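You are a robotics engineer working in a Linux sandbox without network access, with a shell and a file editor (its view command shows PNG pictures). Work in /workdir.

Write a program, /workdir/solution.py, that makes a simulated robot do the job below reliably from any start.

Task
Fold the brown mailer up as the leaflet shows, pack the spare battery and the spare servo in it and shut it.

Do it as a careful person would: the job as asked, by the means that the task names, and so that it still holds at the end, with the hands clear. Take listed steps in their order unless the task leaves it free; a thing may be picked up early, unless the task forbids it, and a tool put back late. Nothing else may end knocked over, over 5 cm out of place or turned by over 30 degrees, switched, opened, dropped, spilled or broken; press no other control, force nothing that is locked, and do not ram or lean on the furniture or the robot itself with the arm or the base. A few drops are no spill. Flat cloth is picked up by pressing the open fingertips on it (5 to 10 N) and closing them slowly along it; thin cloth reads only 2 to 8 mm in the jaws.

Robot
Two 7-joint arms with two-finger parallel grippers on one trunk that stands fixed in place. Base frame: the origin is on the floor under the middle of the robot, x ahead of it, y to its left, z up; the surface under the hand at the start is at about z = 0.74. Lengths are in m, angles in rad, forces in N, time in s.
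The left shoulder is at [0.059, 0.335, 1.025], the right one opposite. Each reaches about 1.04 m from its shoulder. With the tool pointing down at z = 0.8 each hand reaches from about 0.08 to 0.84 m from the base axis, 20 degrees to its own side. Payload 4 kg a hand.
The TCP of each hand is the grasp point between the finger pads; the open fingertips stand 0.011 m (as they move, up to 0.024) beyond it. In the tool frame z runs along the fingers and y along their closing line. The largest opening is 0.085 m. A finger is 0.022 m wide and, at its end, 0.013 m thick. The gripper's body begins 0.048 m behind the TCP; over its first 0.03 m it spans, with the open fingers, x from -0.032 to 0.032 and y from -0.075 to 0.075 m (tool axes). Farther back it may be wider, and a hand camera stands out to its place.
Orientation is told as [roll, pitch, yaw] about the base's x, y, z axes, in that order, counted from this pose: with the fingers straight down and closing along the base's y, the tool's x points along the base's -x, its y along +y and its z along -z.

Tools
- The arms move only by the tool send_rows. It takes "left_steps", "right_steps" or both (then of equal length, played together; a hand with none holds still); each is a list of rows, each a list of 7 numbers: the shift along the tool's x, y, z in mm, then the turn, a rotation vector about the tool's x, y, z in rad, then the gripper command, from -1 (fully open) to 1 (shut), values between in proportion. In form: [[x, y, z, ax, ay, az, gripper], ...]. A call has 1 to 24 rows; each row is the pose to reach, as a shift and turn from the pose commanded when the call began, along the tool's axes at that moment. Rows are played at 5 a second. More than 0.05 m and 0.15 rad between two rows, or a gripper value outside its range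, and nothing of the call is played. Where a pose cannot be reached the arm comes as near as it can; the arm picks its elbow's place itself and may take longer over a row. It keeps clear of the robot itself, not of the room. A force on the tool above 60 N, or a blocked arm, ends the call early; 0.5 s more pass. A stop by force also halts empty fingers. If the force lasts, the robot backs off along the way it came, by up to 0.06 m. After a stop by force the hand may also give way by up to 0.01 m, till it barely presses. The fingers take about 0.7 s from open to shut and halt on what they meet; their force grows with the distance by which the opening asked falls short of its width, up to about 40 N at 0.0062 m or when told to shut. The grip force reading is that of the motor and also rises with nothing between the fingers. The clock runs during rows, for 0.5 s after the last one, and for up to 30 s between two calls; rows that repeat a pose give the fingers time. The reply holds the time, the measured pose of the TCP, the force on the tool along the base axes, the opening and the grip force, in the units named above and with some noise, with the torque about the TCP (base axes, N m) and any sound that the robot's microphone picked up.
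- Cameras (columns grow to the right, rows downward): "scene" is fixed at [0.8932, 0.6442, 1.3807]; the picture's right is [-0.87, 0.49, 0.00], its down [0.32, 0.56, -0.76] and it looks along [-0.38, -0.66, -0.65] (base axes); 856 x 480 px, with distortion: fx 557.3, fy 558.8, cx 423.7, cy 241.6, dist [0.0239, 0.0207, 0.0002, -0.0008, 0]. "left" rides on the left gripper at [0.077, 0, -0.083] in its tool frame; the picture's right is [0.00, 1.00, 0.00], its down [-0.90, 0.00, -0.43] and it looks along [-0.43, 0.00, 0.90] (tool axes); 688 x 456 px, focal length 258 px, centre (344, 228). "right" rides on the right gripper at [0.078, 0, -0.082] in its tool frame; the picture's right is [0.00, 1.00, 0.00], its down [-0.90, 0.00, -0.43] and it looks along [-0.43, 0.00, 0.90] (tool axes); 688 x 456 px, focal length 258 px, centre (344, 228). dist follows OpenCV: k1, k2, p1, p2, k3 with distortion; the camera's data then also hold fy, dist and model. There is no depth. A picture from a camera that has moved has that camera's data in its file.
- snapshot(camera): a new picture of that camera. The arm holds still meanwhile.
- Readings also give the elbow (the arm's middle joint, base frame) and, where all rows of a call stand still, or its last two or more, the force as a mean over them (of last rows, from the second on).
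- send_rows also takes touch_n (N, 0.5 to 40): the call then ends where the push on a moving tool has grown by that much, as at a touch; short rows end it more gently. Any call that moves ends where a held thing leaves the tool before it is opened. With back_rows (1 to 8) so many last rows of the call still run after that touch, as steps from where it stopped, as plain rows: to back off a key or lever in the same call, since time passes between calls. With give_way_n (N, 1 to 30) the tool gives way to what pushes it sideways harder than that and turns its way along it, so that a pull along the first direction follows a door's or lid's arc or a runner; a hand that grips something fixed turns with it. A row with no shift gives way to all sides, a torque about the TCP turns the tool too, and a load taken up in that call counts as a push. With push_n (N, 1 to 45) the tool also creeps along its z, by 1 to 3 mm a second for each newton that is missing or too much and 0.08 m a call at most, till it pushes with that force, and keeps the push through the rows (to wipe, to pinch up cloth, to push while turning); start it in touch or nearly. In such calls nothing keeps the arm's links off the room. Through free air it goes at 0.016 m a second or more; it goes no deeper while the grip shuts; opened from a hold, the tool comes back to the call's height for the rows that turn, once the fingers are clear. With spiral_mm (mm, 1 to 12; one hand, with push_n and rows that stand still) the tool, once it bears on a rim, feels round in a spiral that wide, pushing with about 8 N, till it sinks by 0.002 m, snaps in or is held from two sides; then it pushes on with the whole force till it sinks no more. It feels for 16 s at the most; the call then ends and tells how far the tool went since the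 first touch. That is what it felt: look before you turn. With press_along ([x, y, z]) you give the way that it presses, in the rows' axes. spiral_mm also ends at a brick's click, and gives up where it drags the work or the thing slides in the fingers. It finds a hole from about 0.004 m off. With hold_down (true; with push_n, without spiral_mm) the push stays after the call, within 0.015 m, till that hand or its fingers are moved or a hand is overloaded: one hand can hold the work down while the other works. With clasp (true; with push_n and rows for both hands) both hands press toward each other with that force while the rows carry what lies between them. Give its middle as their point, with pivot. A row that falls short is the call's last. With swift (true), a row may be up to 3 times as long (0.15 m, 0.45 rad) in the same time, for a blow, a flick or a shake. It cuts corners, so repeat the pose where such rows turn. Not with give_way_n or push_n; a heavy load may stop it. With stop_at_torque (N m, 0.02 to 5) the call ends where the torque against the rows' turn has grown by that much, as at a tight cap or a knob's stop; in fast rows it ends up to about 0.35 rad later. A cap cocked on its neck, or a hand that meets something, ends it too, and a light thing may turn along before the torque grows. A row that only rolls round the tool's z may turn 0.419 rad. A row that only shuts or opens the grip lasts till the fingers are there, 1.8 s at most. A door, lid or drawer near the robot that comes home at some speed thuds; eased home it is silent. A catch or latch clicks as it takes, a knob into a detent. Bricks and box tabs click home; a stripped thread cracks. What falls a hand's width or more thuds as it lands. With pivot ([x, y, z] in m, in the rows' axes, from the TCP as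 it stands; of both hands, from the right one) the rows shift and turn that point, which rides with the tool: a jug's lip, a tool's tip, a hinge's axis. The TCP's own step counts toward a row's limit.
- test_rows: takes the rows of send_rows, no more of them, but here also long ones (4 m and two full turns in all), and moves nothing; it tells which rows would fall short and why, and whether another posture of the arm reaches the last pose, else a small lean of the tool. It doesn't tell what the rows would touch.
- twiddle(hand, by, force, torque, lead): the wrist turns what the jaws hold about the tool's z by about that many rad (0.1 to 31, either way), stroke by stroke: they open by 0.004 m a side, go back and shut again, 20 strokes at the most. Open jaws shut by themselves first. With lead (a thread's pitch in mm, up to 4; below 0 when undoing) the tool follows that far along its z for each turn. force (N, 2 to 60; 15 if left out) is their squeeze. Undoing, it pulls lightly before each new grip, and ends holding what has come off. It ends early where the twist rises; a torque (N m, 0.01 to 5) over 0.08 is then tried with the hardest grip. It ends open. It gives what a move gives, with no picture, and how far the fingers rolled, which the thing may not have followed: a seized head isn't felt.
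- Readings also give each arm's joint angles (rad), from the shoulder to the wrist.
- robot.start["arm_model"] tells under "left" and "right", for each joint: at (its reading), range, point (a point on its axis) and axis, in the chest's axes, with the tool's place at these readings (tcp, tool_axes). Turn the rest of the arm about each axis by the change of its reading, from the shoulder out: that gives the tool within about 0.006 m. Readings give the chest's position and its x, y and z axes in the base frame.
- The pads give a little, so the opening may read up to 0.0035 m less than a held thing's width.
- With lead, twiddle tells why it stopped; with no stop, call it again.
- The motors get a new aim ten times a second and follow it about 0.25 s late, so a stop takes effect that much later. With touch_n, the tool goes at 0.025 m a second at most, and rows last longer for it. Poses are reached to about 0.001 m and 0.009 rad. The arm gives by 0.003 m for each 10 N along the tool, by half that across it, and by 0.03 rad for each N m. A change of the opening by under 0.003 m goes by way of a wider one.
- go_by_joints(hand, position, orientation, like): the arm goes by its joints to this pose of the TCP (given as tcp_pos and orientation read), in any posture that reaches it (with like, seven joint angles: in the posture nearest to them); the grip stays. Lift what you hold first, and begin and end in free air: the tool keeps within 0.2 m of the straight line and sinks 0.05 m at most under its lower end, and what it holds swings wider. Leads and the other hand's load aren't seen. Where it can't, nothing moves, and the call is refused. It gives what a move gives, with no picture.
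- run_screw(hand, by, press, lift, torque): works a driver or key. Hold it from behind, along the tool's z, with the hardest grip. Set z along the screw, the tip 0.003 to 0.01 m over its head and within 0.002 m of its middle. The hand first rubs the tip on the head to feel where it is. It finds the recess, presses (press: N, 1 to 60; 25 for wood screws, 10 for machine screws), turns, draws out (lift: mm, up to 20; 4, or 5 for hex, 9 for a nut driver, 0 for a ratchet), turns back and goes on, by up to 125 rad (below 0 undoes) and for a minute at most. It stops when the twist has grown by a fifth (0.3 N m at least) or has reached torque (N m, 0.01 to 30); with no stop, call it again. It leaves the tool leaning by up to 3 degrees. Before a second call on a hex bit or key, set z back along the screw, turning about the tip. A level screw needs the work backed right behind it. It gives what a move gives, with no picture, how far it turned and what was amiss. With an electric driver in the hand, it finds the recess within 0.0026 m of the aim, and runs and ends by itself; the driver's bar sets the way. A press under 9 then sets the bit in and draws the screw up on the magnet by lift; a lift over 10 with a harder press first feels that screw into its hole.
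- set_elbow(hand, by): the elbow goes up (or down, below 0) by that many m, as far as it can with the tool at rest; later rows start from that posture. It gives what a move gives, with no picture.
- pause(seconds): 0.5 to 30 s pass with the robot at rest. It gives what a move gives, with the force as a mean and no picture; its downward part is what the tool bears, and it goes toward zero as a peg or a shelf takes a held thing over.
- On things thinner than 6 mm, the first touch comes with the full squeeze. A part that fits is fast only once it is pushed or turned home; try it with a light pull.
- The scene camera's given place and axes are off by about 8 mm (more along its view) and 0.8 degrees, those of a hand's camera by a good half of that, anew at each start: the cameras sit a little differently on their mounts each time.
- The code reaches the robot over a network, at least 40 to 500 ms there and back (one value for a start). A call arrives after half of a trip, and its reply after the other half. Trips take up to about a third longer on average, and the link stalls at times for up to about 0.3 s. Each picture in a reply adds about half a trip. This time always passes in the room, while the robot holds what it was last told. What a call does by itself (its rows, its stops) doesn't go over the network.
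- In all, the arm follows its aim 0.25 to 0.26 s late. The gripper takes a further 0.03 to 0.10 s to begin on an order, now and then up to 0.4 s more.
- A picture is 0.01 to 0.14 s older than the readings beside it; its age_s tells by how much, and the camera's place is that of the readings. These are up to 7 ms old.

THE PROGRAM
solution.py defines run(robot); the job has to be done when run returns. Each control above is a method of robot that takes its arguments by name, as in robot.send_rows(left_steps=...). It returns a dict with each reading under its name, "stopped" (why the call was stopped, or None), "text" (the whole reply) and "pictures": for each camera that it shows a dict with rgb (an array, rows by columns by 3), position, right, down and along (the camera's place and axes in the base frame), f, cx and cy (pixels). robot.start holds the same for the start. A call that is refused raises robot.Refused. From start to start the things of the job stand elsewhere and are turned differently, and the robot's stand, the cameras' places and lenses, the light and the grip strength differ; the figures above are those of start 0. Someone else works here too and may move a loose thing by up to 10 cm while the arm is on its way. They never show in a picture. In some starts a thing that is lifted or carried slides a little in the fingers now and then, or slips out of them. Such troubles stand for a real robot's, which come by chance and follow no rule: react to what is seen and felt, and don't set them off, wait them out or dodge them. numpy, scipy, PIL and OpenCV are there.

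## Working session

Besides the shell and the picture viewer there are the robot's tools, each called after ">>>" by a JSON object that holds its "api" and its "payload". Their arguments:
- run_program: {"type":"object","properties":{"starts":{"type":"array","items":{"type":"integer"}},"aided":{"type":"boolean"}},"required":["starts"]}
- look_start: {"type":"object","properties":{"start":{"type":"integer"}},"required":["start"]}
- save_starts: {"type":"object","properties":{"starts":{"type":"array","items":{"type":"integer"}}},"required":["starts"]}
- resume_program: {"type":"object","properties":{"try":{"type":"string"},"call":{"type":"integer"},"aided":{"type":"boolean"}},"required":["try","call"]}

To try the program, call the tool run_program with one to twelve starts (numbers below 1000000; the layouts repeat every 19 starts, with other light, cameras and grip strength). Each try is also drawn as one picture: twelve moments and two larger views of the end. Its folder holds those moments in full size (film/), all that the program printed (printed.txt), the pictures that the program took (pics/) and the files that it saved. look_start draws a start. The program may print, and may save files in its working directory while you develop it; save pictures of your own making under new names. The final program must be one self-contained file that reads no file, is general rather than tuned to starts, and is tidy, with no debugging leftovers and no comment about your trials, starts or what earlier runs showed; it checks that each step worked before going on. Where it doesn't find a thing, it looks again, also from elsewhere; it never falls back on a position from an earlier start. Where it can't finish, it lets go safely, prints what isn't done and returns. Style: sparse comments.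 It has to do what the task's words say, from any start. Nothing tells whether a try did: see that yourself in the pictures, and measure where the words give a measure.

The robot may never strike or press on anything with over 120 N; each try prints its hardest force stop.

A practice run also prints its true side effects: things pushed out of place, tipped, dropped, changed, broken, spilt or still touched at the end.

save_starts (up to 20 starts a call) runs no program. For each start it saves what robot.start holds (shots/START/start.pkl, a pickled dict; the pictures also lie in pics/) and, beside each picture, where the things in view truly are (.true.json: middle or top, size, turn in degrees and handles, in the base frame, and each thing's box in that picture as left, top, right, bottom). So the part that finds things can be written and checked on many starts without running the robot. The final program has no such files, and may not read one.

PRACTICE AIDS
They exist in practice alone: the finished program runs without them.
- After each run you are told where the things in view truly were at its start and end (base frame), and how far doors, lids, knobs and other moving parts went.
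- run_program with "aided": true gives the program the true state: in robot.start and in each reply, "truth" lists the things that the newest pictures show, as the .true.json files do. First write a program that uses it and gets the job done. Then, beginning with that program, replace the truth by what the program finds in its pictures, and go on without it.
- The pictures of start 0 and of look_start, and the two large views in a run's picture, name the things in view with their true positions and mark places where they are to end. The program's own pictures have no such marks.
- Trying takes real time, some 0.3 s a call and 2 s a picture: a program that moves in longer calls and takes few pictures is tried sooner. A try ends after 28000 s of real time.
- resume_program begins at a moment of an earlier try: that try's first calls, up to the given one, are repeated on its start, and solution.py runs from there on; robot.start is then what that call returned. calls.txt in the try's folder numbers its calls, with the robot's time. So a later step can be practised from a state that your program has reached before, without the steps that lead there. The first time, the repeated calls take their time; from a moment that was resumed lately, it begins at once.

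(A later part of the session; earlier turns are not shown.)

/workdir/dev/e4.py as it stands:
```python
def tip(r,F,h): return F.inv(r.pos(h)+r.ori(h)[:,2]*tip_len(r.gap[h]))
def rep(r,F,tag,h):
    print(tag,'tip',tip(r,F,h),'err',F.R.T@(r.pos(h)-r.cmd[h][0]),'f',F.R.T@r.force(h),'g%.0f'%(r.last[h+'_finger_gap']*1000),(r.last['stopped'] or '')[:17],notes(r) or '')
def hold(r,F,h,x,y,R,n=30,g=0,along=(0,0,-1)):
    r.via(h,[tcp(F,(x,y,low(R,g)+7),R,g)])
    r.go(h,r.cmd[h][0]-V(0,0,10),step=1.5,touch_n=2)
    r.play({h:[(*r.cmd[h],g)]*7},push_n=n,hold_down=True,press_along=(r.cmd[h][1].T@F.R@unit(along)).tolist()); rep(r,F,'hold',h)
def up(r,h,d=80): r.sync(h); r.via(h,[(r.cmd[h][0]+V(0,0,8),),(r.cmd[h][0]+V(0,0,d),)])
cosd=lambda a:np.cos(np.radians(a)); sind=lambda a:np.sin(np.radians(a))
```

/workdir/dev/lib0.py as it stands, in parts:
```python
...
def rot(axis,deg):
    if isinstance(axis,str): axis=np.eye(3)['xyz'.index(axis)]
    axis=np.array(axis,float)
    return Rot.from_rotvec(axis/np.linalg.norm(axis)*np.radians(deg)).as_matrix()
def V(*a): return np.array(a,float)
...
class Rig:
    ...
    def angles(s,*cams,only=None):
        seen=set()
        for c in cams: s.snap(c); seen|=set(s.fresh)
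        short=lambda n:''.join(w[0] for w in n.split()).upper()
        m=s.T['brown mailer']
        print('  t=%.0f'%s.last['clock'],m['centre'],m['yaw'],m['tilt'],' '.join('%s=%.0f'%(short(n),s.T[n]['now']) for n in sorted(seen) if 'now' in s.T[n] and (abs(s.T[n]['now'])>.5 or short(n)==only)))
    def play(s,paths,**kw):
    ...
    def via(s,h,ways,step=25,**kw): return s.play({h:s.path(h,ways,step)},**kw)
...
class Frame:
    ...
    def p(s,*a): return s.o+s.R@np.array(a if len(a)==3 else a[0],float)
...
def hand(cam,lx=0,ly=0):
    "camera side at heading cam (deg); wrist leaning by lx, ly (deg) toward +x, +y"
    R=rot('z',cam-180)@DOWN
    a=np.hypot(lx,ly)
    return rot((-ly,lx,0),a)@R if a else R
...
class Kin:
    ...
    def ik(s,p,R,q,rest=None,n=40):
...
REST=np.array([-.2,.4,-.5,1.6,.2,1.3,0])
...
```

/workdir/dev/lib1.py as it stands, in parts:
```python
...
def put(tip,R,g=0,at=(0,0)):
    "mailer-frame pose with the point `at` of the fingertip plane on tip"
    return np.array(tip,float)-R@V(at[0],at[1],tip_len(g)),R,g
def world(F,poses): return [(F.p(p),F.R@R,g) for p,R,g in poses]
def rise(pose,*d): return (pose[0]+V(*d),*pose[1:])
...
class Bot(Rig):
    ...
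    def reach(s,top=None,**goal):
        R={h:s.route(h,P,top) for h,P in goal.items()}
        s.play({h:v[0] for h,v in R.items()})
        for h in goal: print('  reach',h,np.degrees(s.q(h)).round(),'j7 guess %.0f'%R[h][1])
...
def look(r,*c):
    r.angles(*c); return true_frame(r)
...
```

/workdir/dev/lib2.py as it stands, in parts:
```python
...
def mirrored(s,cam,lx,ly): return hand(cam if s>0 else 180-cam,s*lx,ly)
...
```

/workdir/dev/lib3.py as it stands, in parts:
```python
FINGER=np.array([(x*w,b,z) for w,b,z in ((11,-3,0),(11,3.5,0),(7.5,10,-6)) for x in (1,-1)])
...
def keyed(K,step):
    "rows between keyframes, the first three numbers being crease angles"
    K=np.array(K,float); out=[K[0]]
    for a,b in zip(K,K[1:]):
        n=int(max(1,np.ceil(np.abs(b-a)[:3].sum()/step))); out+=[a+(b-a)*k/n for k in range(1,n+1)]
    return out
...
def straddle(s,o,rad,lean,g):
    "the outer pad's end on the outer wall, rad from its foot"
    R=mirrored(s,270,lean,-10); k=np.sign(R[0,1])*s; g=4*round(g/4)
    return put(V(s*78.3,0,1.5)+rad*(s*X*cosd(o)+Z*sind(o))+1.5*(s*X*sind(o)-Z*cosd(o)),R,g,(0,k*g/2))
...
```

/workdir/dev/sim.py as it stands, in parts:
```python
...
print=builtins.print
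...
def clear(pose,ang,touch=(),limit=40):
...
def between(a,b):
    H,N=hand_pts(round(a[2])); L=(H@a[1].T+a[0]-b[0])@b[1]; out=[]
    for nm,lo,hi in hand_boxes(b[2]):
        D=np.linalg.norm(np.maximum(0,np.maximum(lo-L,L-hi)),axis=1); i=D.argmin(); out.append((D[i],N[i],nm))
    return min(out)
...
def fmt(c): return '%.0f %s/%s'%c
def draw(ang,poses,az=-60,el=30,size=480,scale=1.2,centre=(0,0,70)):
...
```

```bash
cd /workdir
cat > dev/lib4.py <<'E'
def lid_frame(b,l):
    u=lambda a:Y*cosd(a)+Z*sind(a)
    return V(0,46.5,1.5)+53.1*u(b),u(b+l),u(b+l+90)
def now(r,n,d): return r.T.get(n,{'now':d})['now']
def wing_pose(s,b,l,a,rad=31):
    "the open hand's front finger on a wing, the other behind the lid"
    B,u,n=lid_frame(b,l); R=rot('x',b-90)@mirrored(s,0,68,0); k=np.sign(R[:,1]@n)
    m=s*X*sind(a)-n*cosd(a); pts=(FINGER*V(1,k,1))@R.T
    c=B+50*u+s*67.3*X+rad*(s*X*cosd(a)+n*sind(a))+m*(1.5-(pts@m).min())
    g=4*round((44 if a<85 else (c-B)@n-1.5+np.interp(a,[85,110],[12,0]))/4)
    return put(c,R,g,(0,k*(g/2+3)))
def tuck_grip(b,l,t,g,back=0,lean=72,x=32,rad=28):
    B,u,n=lid_frame(b,l); R=rot('x',b+l+t-90)@hand(0,lean,0)
    return put(B+89.5*u+x*X+rad*(u*cosd(t)+n*sind(t))-R[:,2]*back,R)[0],R,g
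def ear_grip(s,b,g,back=0):
    Q=rot('x',b-90); R=Q@mirrored(s,270,0,-20)
    return put(V(s*75,46.5,1.5)+Q@V(0,-19,27)-R[:,2]*back,R)[0],R,g
def rim_pose(s,z=0): return put((s*79.8,-15,58.5+z),mirrored(s,0,15,-20),0,(-4,0))
def press_rim(r,F,s,n=35,top=None,**other):
    h='right' if s>0 else 'left'
    r.reach(top,**{h:world(F,[rim_pose(s,25)])[0]},**other); F=look(r,h); r.via(h,world(F,[rim_pose(s,6),rim_pose(s,2)]))
    r.play({h:[(*r.cmd[h],0)]*8},push_n=n,hold_down=True,press_along=(r.cmd[h][1].T@-Z).tolist()); rep(r,F,'hold',h)
def tuck(r,tmax=100):
    h='right'; F=look(r,h); b,l,t=now(r,'back wall',88),now(r,'lid',1),now(r,'tuck flap',6)
    r.via(h,world(F,[tuck_grip(b,l,t,40,55)]+[tuck_grip(b,l,t,g) for g in (40,20,0,0)])); rep(r,F,'pinch',h)
    r.via(h,world(F,[tuck_grip(b,l,a,0) for a in [*np.arange(t,tmax,7),tmax]])); rep(r,F,'bent',h); r.angles(h); print(np.degrees(r.q(h)))
    r.robot.pause(seconds=3)
    r.via(h,world(F,[tuck_grip(b,l,a,0) for a in np.arange(tmax-7,58,-7)]+[tuck_grip(b,l,55,g) for g in (16,32,32)]+[tuck_grip(b,l,55,32,90)])); r.angles(h)
def wing(r,s,amax=163):
    h='right' if s>0 else 'left'; F=look(r,h)
    b,l=now(r,'back wall',88),now(r,'lid',1)
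    P0=wing_pose(s,b,l,0); n=lid_frame(b,l)[2]
    K=[(b,l,0),(b+1,8,12),(b+1,12,40),(b+1,9,75),(b,4,100),(b,0,130),(b,0,amax)]
    r.via(h,world(F,[rise(P0,s*60,10,0),rise(P0,*(s*30*X-10*n)),rise(P0,*(-10*n))]))
    for k in range(0,len(K)-1,2):
        r.via(h,world(F,[wing_pose(s,*q) for q in keyed(K[k:k+3],8)])); rep(r,F,'wing',h); r.angles(h)
    r.robot.pause(seconds=6)
    r.via(h,world(F,[wing_pose(s,b,0,a) for a in (152,140,128,116,108,101,95,89,83,77,70)]+[rise(wing_pose(s,b,0,70),s*50,0,20)])); r.angles(h)
def corner_pose(b,beta,c,theta,g):
    "the rear pad's end on the lid, c from the tuck's crease"
    B,u,n=lid_frame(b,beta-b); R=rot('x',theta)@hand(180,20,0); g=4*round(g/4)
    return put(B+(89.5-c)*u-1.5*n+10*X+22*X,R,g,(-11,np.sign(R[1,1])*g/2))
def corner_key(beta,t,c=25,a=28):
    e=V(-c,-1.5)-V(a*cosd(t)+1.5*sind(t),a*sind(t)-1.5*cosd(t))
    return beta,c,(beta+np.degrees(np.arctan2(e[1],e[0]))+180)%360-180,np.linalg.norm(e)
def shut_lid(r):
    h='right'; F=look(r,h); b,l=now(r,'back wall',88),now(r,'lid',1)
    K=[(b+l,15,0,80),(115,20,-6,80),(145,25,-14,80),(145,25,-13,56),corner_key(144,75),corner_key(143,95),corner_key(143,113),corner_key(158,113),(158,25,15,48),(170,28,5,52),(184,30,0,56)]
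    P0=corner_pose(b,*K[0])
    r.reach(**{h:world(F,[rise(P0,0,8,70)])[0]})
    r.via(h,world(F,[rise(P0,0,8,0)]))
    for k in range(len(K)-1):
        r.via(h,world(F,[corner_pose(b,*q) for q in keyed(K[k:k+2],6)]+[corner_pose(b,*K[k+1])])); rep(r,F,'shut',h); r.angles(h,'left')
    r.robot.pause(seconds=8)
    P=corner_pose(b,*K[-1]); r.via(h,world(F,[rise(P,0,0,z) for z in (3,6,9,12,16,24,40,80)])); r.angles(h,'left','scene')
    r.robot.pause(seconds=8); r.angles(h,'left')
def side_roll(r,s):
    h='right' if s>0 else 'left'; F=look(r,h); o=now(r,h+' outer wall',50)
    K=[(o-4,44,32,44),(70,44,27,44),(91,45,18,40),(91,37,10,38),(91,31,4,32),(91,26,0,20),(91,25,0,14),(91,25,0,8),(91,19,0,8),(91,13,0,8),(91,8,0,8)]
    P=[straddle(s,*K[0])]
    r.via(h,world(F,[rise(P[0],s*10,0,55),rise(P[0],s*5,0,25),rise(P[0],s*3,0,10)]))
    for a,b in ((0,7),(7,8),(8,9),(9,10)):
        P=[straddle(s,*k) for k in keyed(K[a:b+1],7)]
        r.via(h,world(F,P)); rep(r,F,'roll',h); click='click' in r.last['text']; r.angles(h)
        if click: break
    r.via(h,world(F,[(*rise(P[-1],0,0,z)[:2],g) for z,g in ((3,8),(4,16),(4,30),(4,30),(80,30))])); r.angles(h)
E
cat > tmp/t.py <<'E'
exec(open('/workdir/dev/sim.py').read())
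for f in ('lib1','lib2','lib3','lib4'): exec(open('/workdir/dev/%s.py'%f).read())
base=dict(front=88,back=88,**{k+t:90 for k in ('ear_f','ear_b','outer','top','inner') for t in ('_l','_r')})
F=Frame(457,20,-90); q=REST.copy(); H=rim_pose(-1); ims=[]
def show(P,ang,touch,h='right'):
    global q
    q,e=KIN[h].ik(F.p(P[0]),F.R@P[1],q,REST); ang=dict(base,**ang)
    print(P[0],P[2],fmt(clear(P,ang,touch)),'|',fmt(clear(H,ang,('top_l','outer_l','inner_l','ear_f_l'))),'|',fmt(between(P,H)),np.degrees(q).round(),'%.3f'%e)
    return draw(ang,[P],az=0,el=3,size=300,scale=1.3,centre=(0,0,95))
show(H,{},('top_l','outer_l'),'left'); q=REST.copy()
for t in (6,50,100): show(tuck_grip(88,0,t,0),dict(tuck=t,wing_l=90),('tuck',))
for l,a in ((0,0),(12,40),(4,100),(0,163)): show(wing_pose(1,88,l,a),dict(lid=l,tuck=55,wing_l=90,wing_r=a),('wing_r','lid'))
q=REST.copy()
K=[(88,15,0,80),(115,20,-6,80),(145,25,-14,80),(145,25,-13,56),corner_key(144,75),corner_key(143,95),corner_key(143,113),corner_key(158,113),(158,25,15,48),(170,28,5,52),(183,30,0,56)]
for k,t in zip(K,(55,55,55,55,75,95,113,113,100,93,90)):
    print(np.array(k),end=' '); ims.append(show(corner_pose(88,*k),dict(lid=k[0]-88,tuck=t,wing_l=90,wing_r=90),('lid',)))
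ims.append(ims[-1]*0)
cv2.imwrite('/workdir/tmp/a.png',np.vstack([np.hstack(ims[i:i+4]) for i in (0,4,8)]))
E
python3 tmp/t.py
```

```text
[-89.8 -22.9  79.2] 0 2 pad/inner_l | 18 link/wing_l | 0 back/knuckle [ 16.  29. -15. 132. -33.  -6. -84.] 0.000
[ 54.8  49.  179.3] 0 9 knuckle/tuck | 14 knuckle/wing_l | 116 pad/body [-20.  54. -31. 107. -71.  51. -26.] 0.000
[ 54.8  25.2 167.7] 0 9 knuckle/tuck | 14 knuckle/wing_l | 105 pad/body [ -19.   56.  -26.  124. -100.   57.   50.] 0.000
[ 54.8  16.4 139.1] 0 6 link/top_r | 14 knuckle/wing_l | 102 pad/body [ -20.   75.  -25.  124. -101.   71.  118.] 0.000
[118.5  86.9 111.4] 44 19 knuckle/wing_r | 14 knuckle/wing_l | 180 pad/body [-25.  63. -30.  96. -54.  53. -40.] 0.000
[115.   49.7 108.4] 44 26 knuckle/wing_r | 12 inknuckle/wing_l | 168 pad/body [-26.  61. -29. 104. -59.  51. -32.] 0.000
[ 89.2  36.3 111.2] 36 30 pad/tuck | 13 knuckle/wing_l | 141 pad/body [-24.  60. -31. 107. -63.  48. -29.] 0.000
[ 61.8  45.  113.8] 12 2 knuckle/lid | 14 knuckle/wing_l | 117 pad/body [-21.  61. -33. 105. -64.  45. -31.] 0.000
[88 15  0 80] [ 26.   12.5 144.6] 80 -0 pad/tuck | 14 knuckle/wing_l | 63 cam/wrist [  4.  38. -38.  97.   9.  40.  51.] 0.000
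[115  20  -6  80] [ 26.  -17.8 137.9] 80 10 pad/tuck | 8 pad/wing_l | 54 cam/wrist [  4.  39. -38.  98.   5.  43.  52.] 0.000
[145  25 -14  80] [ 26.  -38.7 117.6] 80 22 pad/tuck | 4 pad/wing_l | 50 cam/base [  3.  44. -38.  96.   2.  47.  53.] 0.000
[145  25 -13  56] [ 28.4 -25.9 120.8] 56 9 pad/tuck | 4 pad/wing_l | 56 cam/base [  3.  44. -38.  94.   2.  48.  54.] 0.000
[144.   25.    3.9  43.9] [ 29.1 -26.5 116.4] 44 0 pad/tuck | 4 pad/wing_l | 53 cam/base [  6.  36. -38. 109.  16.  26.  43.] 0.000
[143.   25.   13.8  38.1] [ 29.4 -27.6 114. ] 40 1 pad/tuck | 4 pad/wing_l | 52 cam/base [ 12.  32. -33. 118.  39.  14.  20.] 0.000
[143.   25.   24.   31.9] [ 29.6 -27.2 111.4] 32 0 pad/tuck | 4 pad/wing_l | 50 cam/base [ 37.  27.  -5. 127. -17.  -5.  71.] 0.000
[158.   25.   39.   31.9] [ 29.6 -39.4  89.9] 32 0 pad/tuck | 4 pad/wing_l | 45 cam/base [ 19.  45. -44. 138. -47. -55. 104.] 0.000
[158  25  15  48] [ 28.9 -40.2  96.7] 48 15 pad/front | 4 pad/wing_l | 48 cam/base [ 25.  30. -16. 122.   8.   5.  47.] 0.000
[170  28   5  52] [ 28.6 -39.9  87.3] 52 16 pad/front | 4 pad/wing_l | 45 cam/base [  8.  38. -36. 114.  23.  19.  35.] 0.000
[183  30   0  56] [ 28.4 -39.1  75.2] 56 17 pad/front | 7 pad/wing_l | 43 cam/base [  6.  42. -37. 110.  18.  24.  41.] 0.000
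```

View /workdir/tmp/a.png

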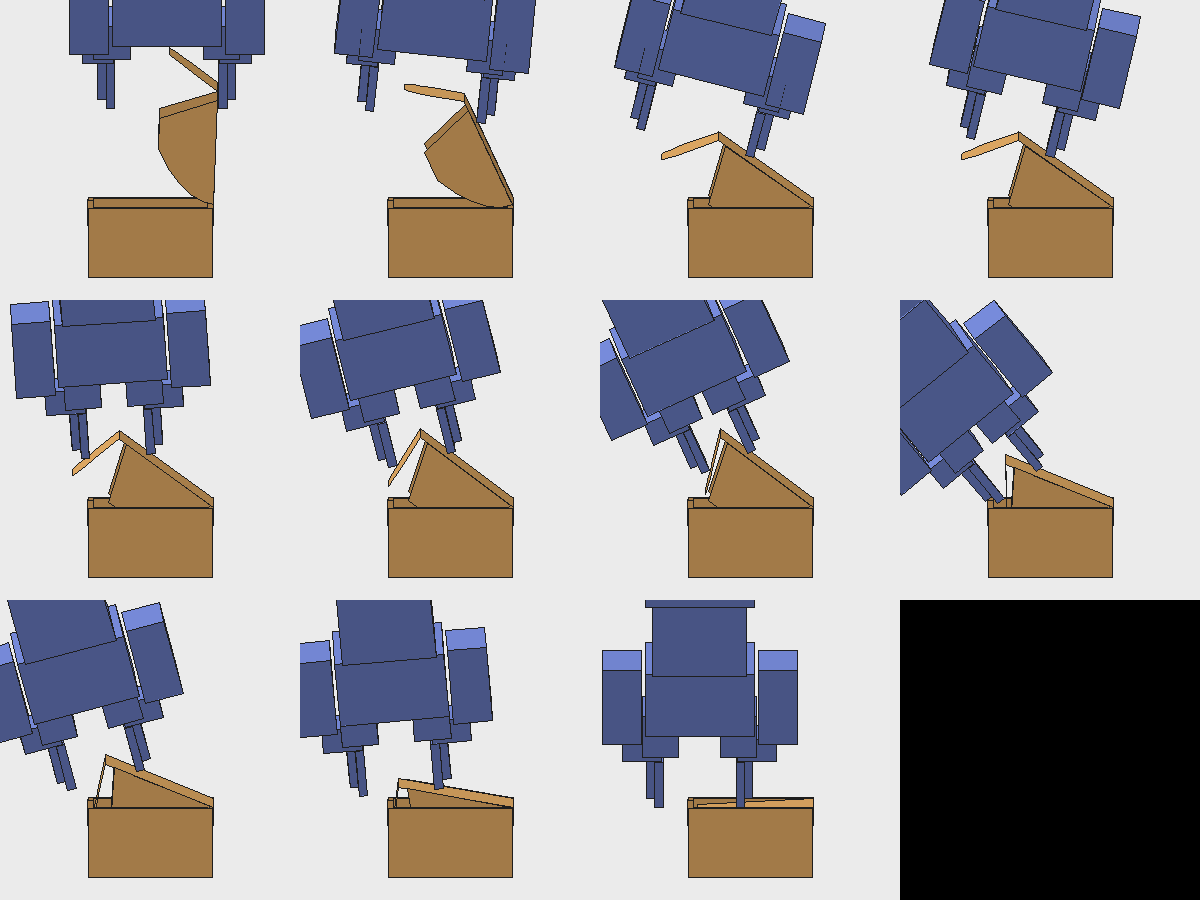

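```bash
cd /workdir && ls dev runs | head -120 && cat dev/lib0.py
```

```text
dev:
e1.py
e10.py
e11.py
e12.py
e13.py
e14.py
e15.py
e16.py
e17.py
e18.py
e19.py
e2.py
e20.py
e3.py
e4.py
e5.py
e6.py
e7.py
e8.py
e9.py
lg.sh
lib0.py
lib1.py
lib2.py
lib3.py
lib4.py
log.sh
model.py
sim.py

runs:
002_start8
003_start16
004_start16
005_start16
006_start16
007_start16
008_start16
009_start16
010_start16
011_start16
012_start16
013_start16
014_start16
015_start16
016_start10
017_start10
018_start10
019_start10
020_start10
021_start10
022_start10
022_start13
022_start7
023_start10
023_start16
023_start7
024_start16
024_start7
025_start16
025_start7
026_start16
027_start16
027_start7
028_start18
029_start18
030_start18
031_start18
032_start18
033_start18
034_start18
035_start18
036_start18
037_start18
038_start18
039_start18
040_start18
041_start18
042_start18
043_start18
044_start18
045_start18
046_start18
047_start18
048_start18
import numpy as np
from scipy.spatial.transform import Rotation as Rot
np.set_printoptions(precision=1,suppress=True,linewidth=200)
DOWN=np.diag([-1.,1.,-1.])
def rpy(R): return Rot.from_matrix(R@DOWN.T).as_euler('xyz').tolist()
def from_rpy(a): return Rot.from_euler('xyz',a).as_matrix()@DOWN
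def rot(axis,deg):
    if isinstance(axis,str): axis=np.eye(3)['xyz'.index(axis)]
    axis=np.array(axis,float)
    return Rot.from_rotvec(axis/np.linalg.norm(axis)*np.radians(deg)).as_matrix()
def V(*a): return np.array(a,float)
def grip_of(gap): return float(np.clip(1-2*gap/85.,-1,1))
class Rig:
    "mm everywhere"
    def __init__(s,robot):
        s.robot=robot; s.last=robot.start; s.cmd={}; s.gap={}
        for h in ('left','right'):
            s.sync(h); g=s.last[h+'_finger_gap']*1000; s.gap[h]=85. if g>83 else 0. if g<2 else g
        s.T={}; s.note(robot.start)
    def note(s,r):
        for t in r.get('truth') or []: s.T[t['name'].replace('brown mailer ','')]=dict(t,at=s.last['clock'])
    def pos(s,h): return np.array(s.last[h+'_tcp_pos'])*1000
    def ori(s,h): return from_rpy(s.last[h+'_orientation'])
    def force(s,h): return np.array(s.last[h+'_ft_force'])
    def sync(s,h): s.cmd[h]=(s.pos(h),s.ori(h))
    def snap(s,cam):
        r=s.robot.snapshot(camera=cam); s.note(r); s.fresh=[t['name'].replace('brown mailer ','') for t in r.get('truth') or []]; return r['pictures'][cam]
    def angles(s,*cams,only=None):
        seen=set()
        for c in cams: s.snap(c); seen|=set(s.fresh)
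        short=lambda n:''.join(w[0] for w in n.split()).upper()
        m=s.T['brown mailer']
        print('  t=%.0f'%s.last['clock'],m['centre'],m['yaw'],m['tilt'],' '.join('%s=%.0f'%(short(n),s.T[n]['now']) for n in sorted(seen) if 'now' in s.T[n] and (abs(s.T[n]['now'])>.5 or short(n)==only)))
    def play(s,paths,**kw):
        n=max(len(p) for p in paths.values())
        paths={h:list(p)+[p[-1]]*(n-len(p)) for h,p in paths.items()}
        for i in range(0,n,24):
            args={}
            for h,p in paths.items():
                p0,R0=s.cmd[h]
                args[h+'_steps']=[[*map(float,R0.T@(q-p0)),*map(float,Rot.from_matrix(R0.T@R).as_rotvec()),grip_of(g)] for q,R,g in p[i:i+24]]
            s.last=s.robot.send_rows(**args,**kw)
            open('replies.txt','a').write('--- %s %s\n%s\n'%(list(paths),kw,s.last['text']))
            for h,p in paths.items():
                q,R,g=p[i:i+24][-1]; s.cmd[h]=(q,R); s.gap[h]=g
            short='out of reach' in s.last['text']
            if 'held thing left' in (s.last['stopped'] or '') and not kw:
                k=int(s.last['stopped'].split('row ')[1].split()[0].strip(':')); print('  (left the tool, row %d)'%k)
                for h in paths: s.sync(h)
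                return s.play({h:p[i+k-1:] for h,p in paths.items()})
            if short: print('  SHORT',notes(s))
            if s.last['stopped'] or 'push_n' in kw or short:
                for h in paths: s.sync(h)
                if s.last['stopped'] or short: return s.last['stopped'] or 'short'
    def path(s,h,ways,step=25,turn=.12):
        p0,R0=s.cmd[h]; g0=s.gap[h]; out=[]
        for w in ways:
            p,R,g=(list(w)+[None,None])[:3]
            p=p0 if p is None else np.array(p,float); R=R0 if R is None else R; g=g0 if g is None else g
            rv=Rot.from_matrix(R0.T@R).as_rotvec()
            n=max(1,int(np.ceil(max(np.linalg.norm(p-p0)/step,np.linalg.norm(rv)/turn))))
            out+=[(p0+(p-p0)*k/n,R0@Rot.from_rotvec(rv*k/n).as_matrix(),g0+(g-g0)*k/n) for k in range(1,n+1)]
            p0,R0,g0=p,R,g
        return out
    def go(s,h,p=None,R=None,g=None,step=25,**kw): return s.play({h:s.path(h,[(p,R,g)],step)},**kw)
    def via(s,h,ways,step=25,**kw): return s.play({h:s.path(h,ways,step)},**kw)
    def joints(s,h,p,R,**kw):
        s.last=s.robot.go_by_joints(hand=h,position=(np.array(p)/1000).tolist(),orientation=rpy(R),**kw); s.cmd[h]=(np.array(p,float),R)
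    def extra(s): return [l for l in s.last['text'].split('\n') if not l.startswith(('left_','right_','chest','clock'))]
CAM_AXES=np.array([[0,1,0],[-.903,0,-.4295],[-.4295,0,.903]]).T
CAM_AT=V(77.5,0,-82.5)
def unit(v): v=np.array(v,float); return v/np.linalg.norm(v)
def cam_pose(at,target,up):
    d=unit(np.array(target,float)-at); right=unit(np.cross(d,up)); down=np.cross(d,right)
    R=Rot.from_matrix(np.array([right,down,d]).T@CAM_AXES.T).as_matrix()
    return np.array(at,float)-R@CAM_AT,R
FLAT={'back wall':(0,73.1),'front wall':(0,-72.5),'left back ear':(-94.9,71.4),'left front ear':(-94.9,-71.4),'right back ear':(94.9,71.4),'right front ear':(94.9,-71.4),
'left inner wall':(-163.8,0),'right inner wall':(163.8,0),'left outer wall':(-105.1,0),'right outer wall':(105.1,0),'left wall top':(-134.9,0),'right wall top':(134.9,0),
'left lid wing':(-86.2,144.4),'right lid wing':(86.2,144.4),'lid':(0,144.4),'tuck flap':(0,212.1),'brown mailer':(0,0)}
PIV={'back wall':(0,46.5),'front wall':(0,-46.5),'left outer wall':(-78.3,0),'right outer wall':(78.3,0)}
class Frame:
    def __init__(s,x,y,yaw,z=740.): s.o=V(x,y,z); s.yaw=yaw; s.R=rot('z',yaw)
    def p(s,*a): return s.o+s.R@np.array(a if len(a)==3 else a[0],float)
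    def inv(s,p): return s.R.T@(p-s.o)
def true_frame(r):
    m=r.T['brown mailer']; A=[(0,0)]; B=[m['centre'][:2]]
    fresh={n:t for n,t in r.T.items() if t['at']==m['at']}
    flat=all(abs(t.get('now',0))<1 for n,t in fresh.items() if n in FLAT)
    for n,t in fresh.items():
        if n in PIV: A.append(PIV[n]); B.append(t['pivot'][:2])
        if flat and n in FLAT: A.append(FLAT[n]); B.append(t['centre'][:2])
    A=np.array(A,float); B=np.array(B)*1000; a=A-A.mean(0); b=B-B.mean(0)
    yaw=np.degrees(np.arctan2((a[:,0]*b[:,1]-a[:,1]*b[:,0]).sum(),(a*b).sum())) if len(A)>2 else m['yaw']
    yaw=m['yaw']+np.clip((yaw-m['yaw']+180)%360-180,-.5,.5)
    o=B.mean(0)-rot('z',yaw)[:2,:2]@A.mean(0)
    return Frame(*o,yaw)
def hand(cam,lx=0,ly=0):
    "camera side at heading cam (deg); wrist leaning by lx, ly (deg) toward +x, +y"
    R=rot('z',cam-180)@DOWN
    a=np.hypot(lx,ly)
    return rot((-ly,lx,0),a)@R if a else R
def tip_len(g): return float(np.interp(g,[0,10,20,40,60,85],[24,24.3,24.1,22.5,19,11]))
def tcp(F,tip,R,g=0,off=(0,0,0)):
    Rw=F.R@R
    return F.p(tip)-Rw@(V(0,0,tip_len(g))+off),Rw,g
def low(R,g=0):
    return 11*abs(R[2,0])+(g/2+6.5)*abs(R[2,1])
def skew(a): return np.array([[0,-a[2],a[1]],[a[2],0,-a[0]],[-a[1],a[0],0]])
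class Kin:
    def __init__(s,start,h):
        m=start['arm_model'][h]; s.h=h; s.side=1 if h=='left' else -1
        s.at=np.array(m['at']); s.lim=np.array(m['range']); s.o=np.array(start['chest position'])*1000
        s.pt=np.array(m['point'])*1000+s.o; s.ax=np.array(m['axis']); s.ax/=np.linalg.norm(s.ax,axis=1)[:,None]
        s.tcp=np.array(m['tcp'])*1000+s.o; s.R=Rot.from_matrix(np.array(m['tool_axes']).T).as_matrix()
        s.K=[skew(a) for a in s.ax]; s.K2=[k@k for k in s.K]
    def fk(s,q):
        R=np.eye(3); t=np.zeros(3); P=np.zeros((7,3)); A=np.zeros((7,3))
        for i in range(7):
            P[i]=R@s.pt[i]+t; A[i]=R@s.ax[i]; d=q[i]-s.at[i]
            R=R@(np.eye(3)+np.sin(d)*s.K[i]+(1-np.cos(d))*s.K2[i]); t=P[i]-R@s.pt[i]
        return R@s.tcp+t,R@s.R,P,A
    def ik(s,p,R,q,rest=None,n=40):
        q=np.array(q,float)
        for k in range(n):
            p1,R1,P,A=s.fk(q)
            e=np.r_[(p-p1)/300,Rot.from_matrix(R@R1.T).as_rotvec()]
            J=np.vstack([np.cross(A,p1-P).T/300,A.T])
            Ji=J.T@np.linalg.inv(J@J.T+1e-3*np.eye(6))
            dq=Ji@e
            if rest is not None and k<n-5:
                w=np.array([.3,0,.3,0,.05,0,0])*(rest-q); dq+=w-Ji@(J@w)
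            q+=dq*min(1,.5/(np.abs(dq).max()+1e-9))
            q[[0,2,4,6]]=(q[[0,2,4,6]]+np.pi)%(2*np.pi)-np.pi
            q[[1,3,5]]=np.clip(q[[1,3,5]],s.lim[[1,3,5],0],s.lim[[1,3,5],1])
            if rest is None and np.abs(e).max()<1e-4: break
        return q,np.abs(e).max()
REST=np.array([-.2,.4,-.5,1.6,.2,1.3,0])
def jump(r,h,p,R,g=None):
    k=Kin(r.robot.start,h); q,e=k.ik(p,R,REST,REST)
    r.joints(h,p,R,like=np.clip(q,k.lim[:,0],k.lim[:,1]).tolist())
    print('  jump',h,'ik',np.degrees(q),'%.3f'%e,'got',np.degrees(r.last[h+'_joint angles']))
    if g is not None and g!=r.gap[h]: r.go(h,g=g)
def notes(r): return [l[:200] for l in r.extra() if 'joints allow' not in l and 'by as much as was asked' not in l]
import builtins
def print(*a):
    with open('log.txt','a') as f: builtins.print(*a,file=f)
```

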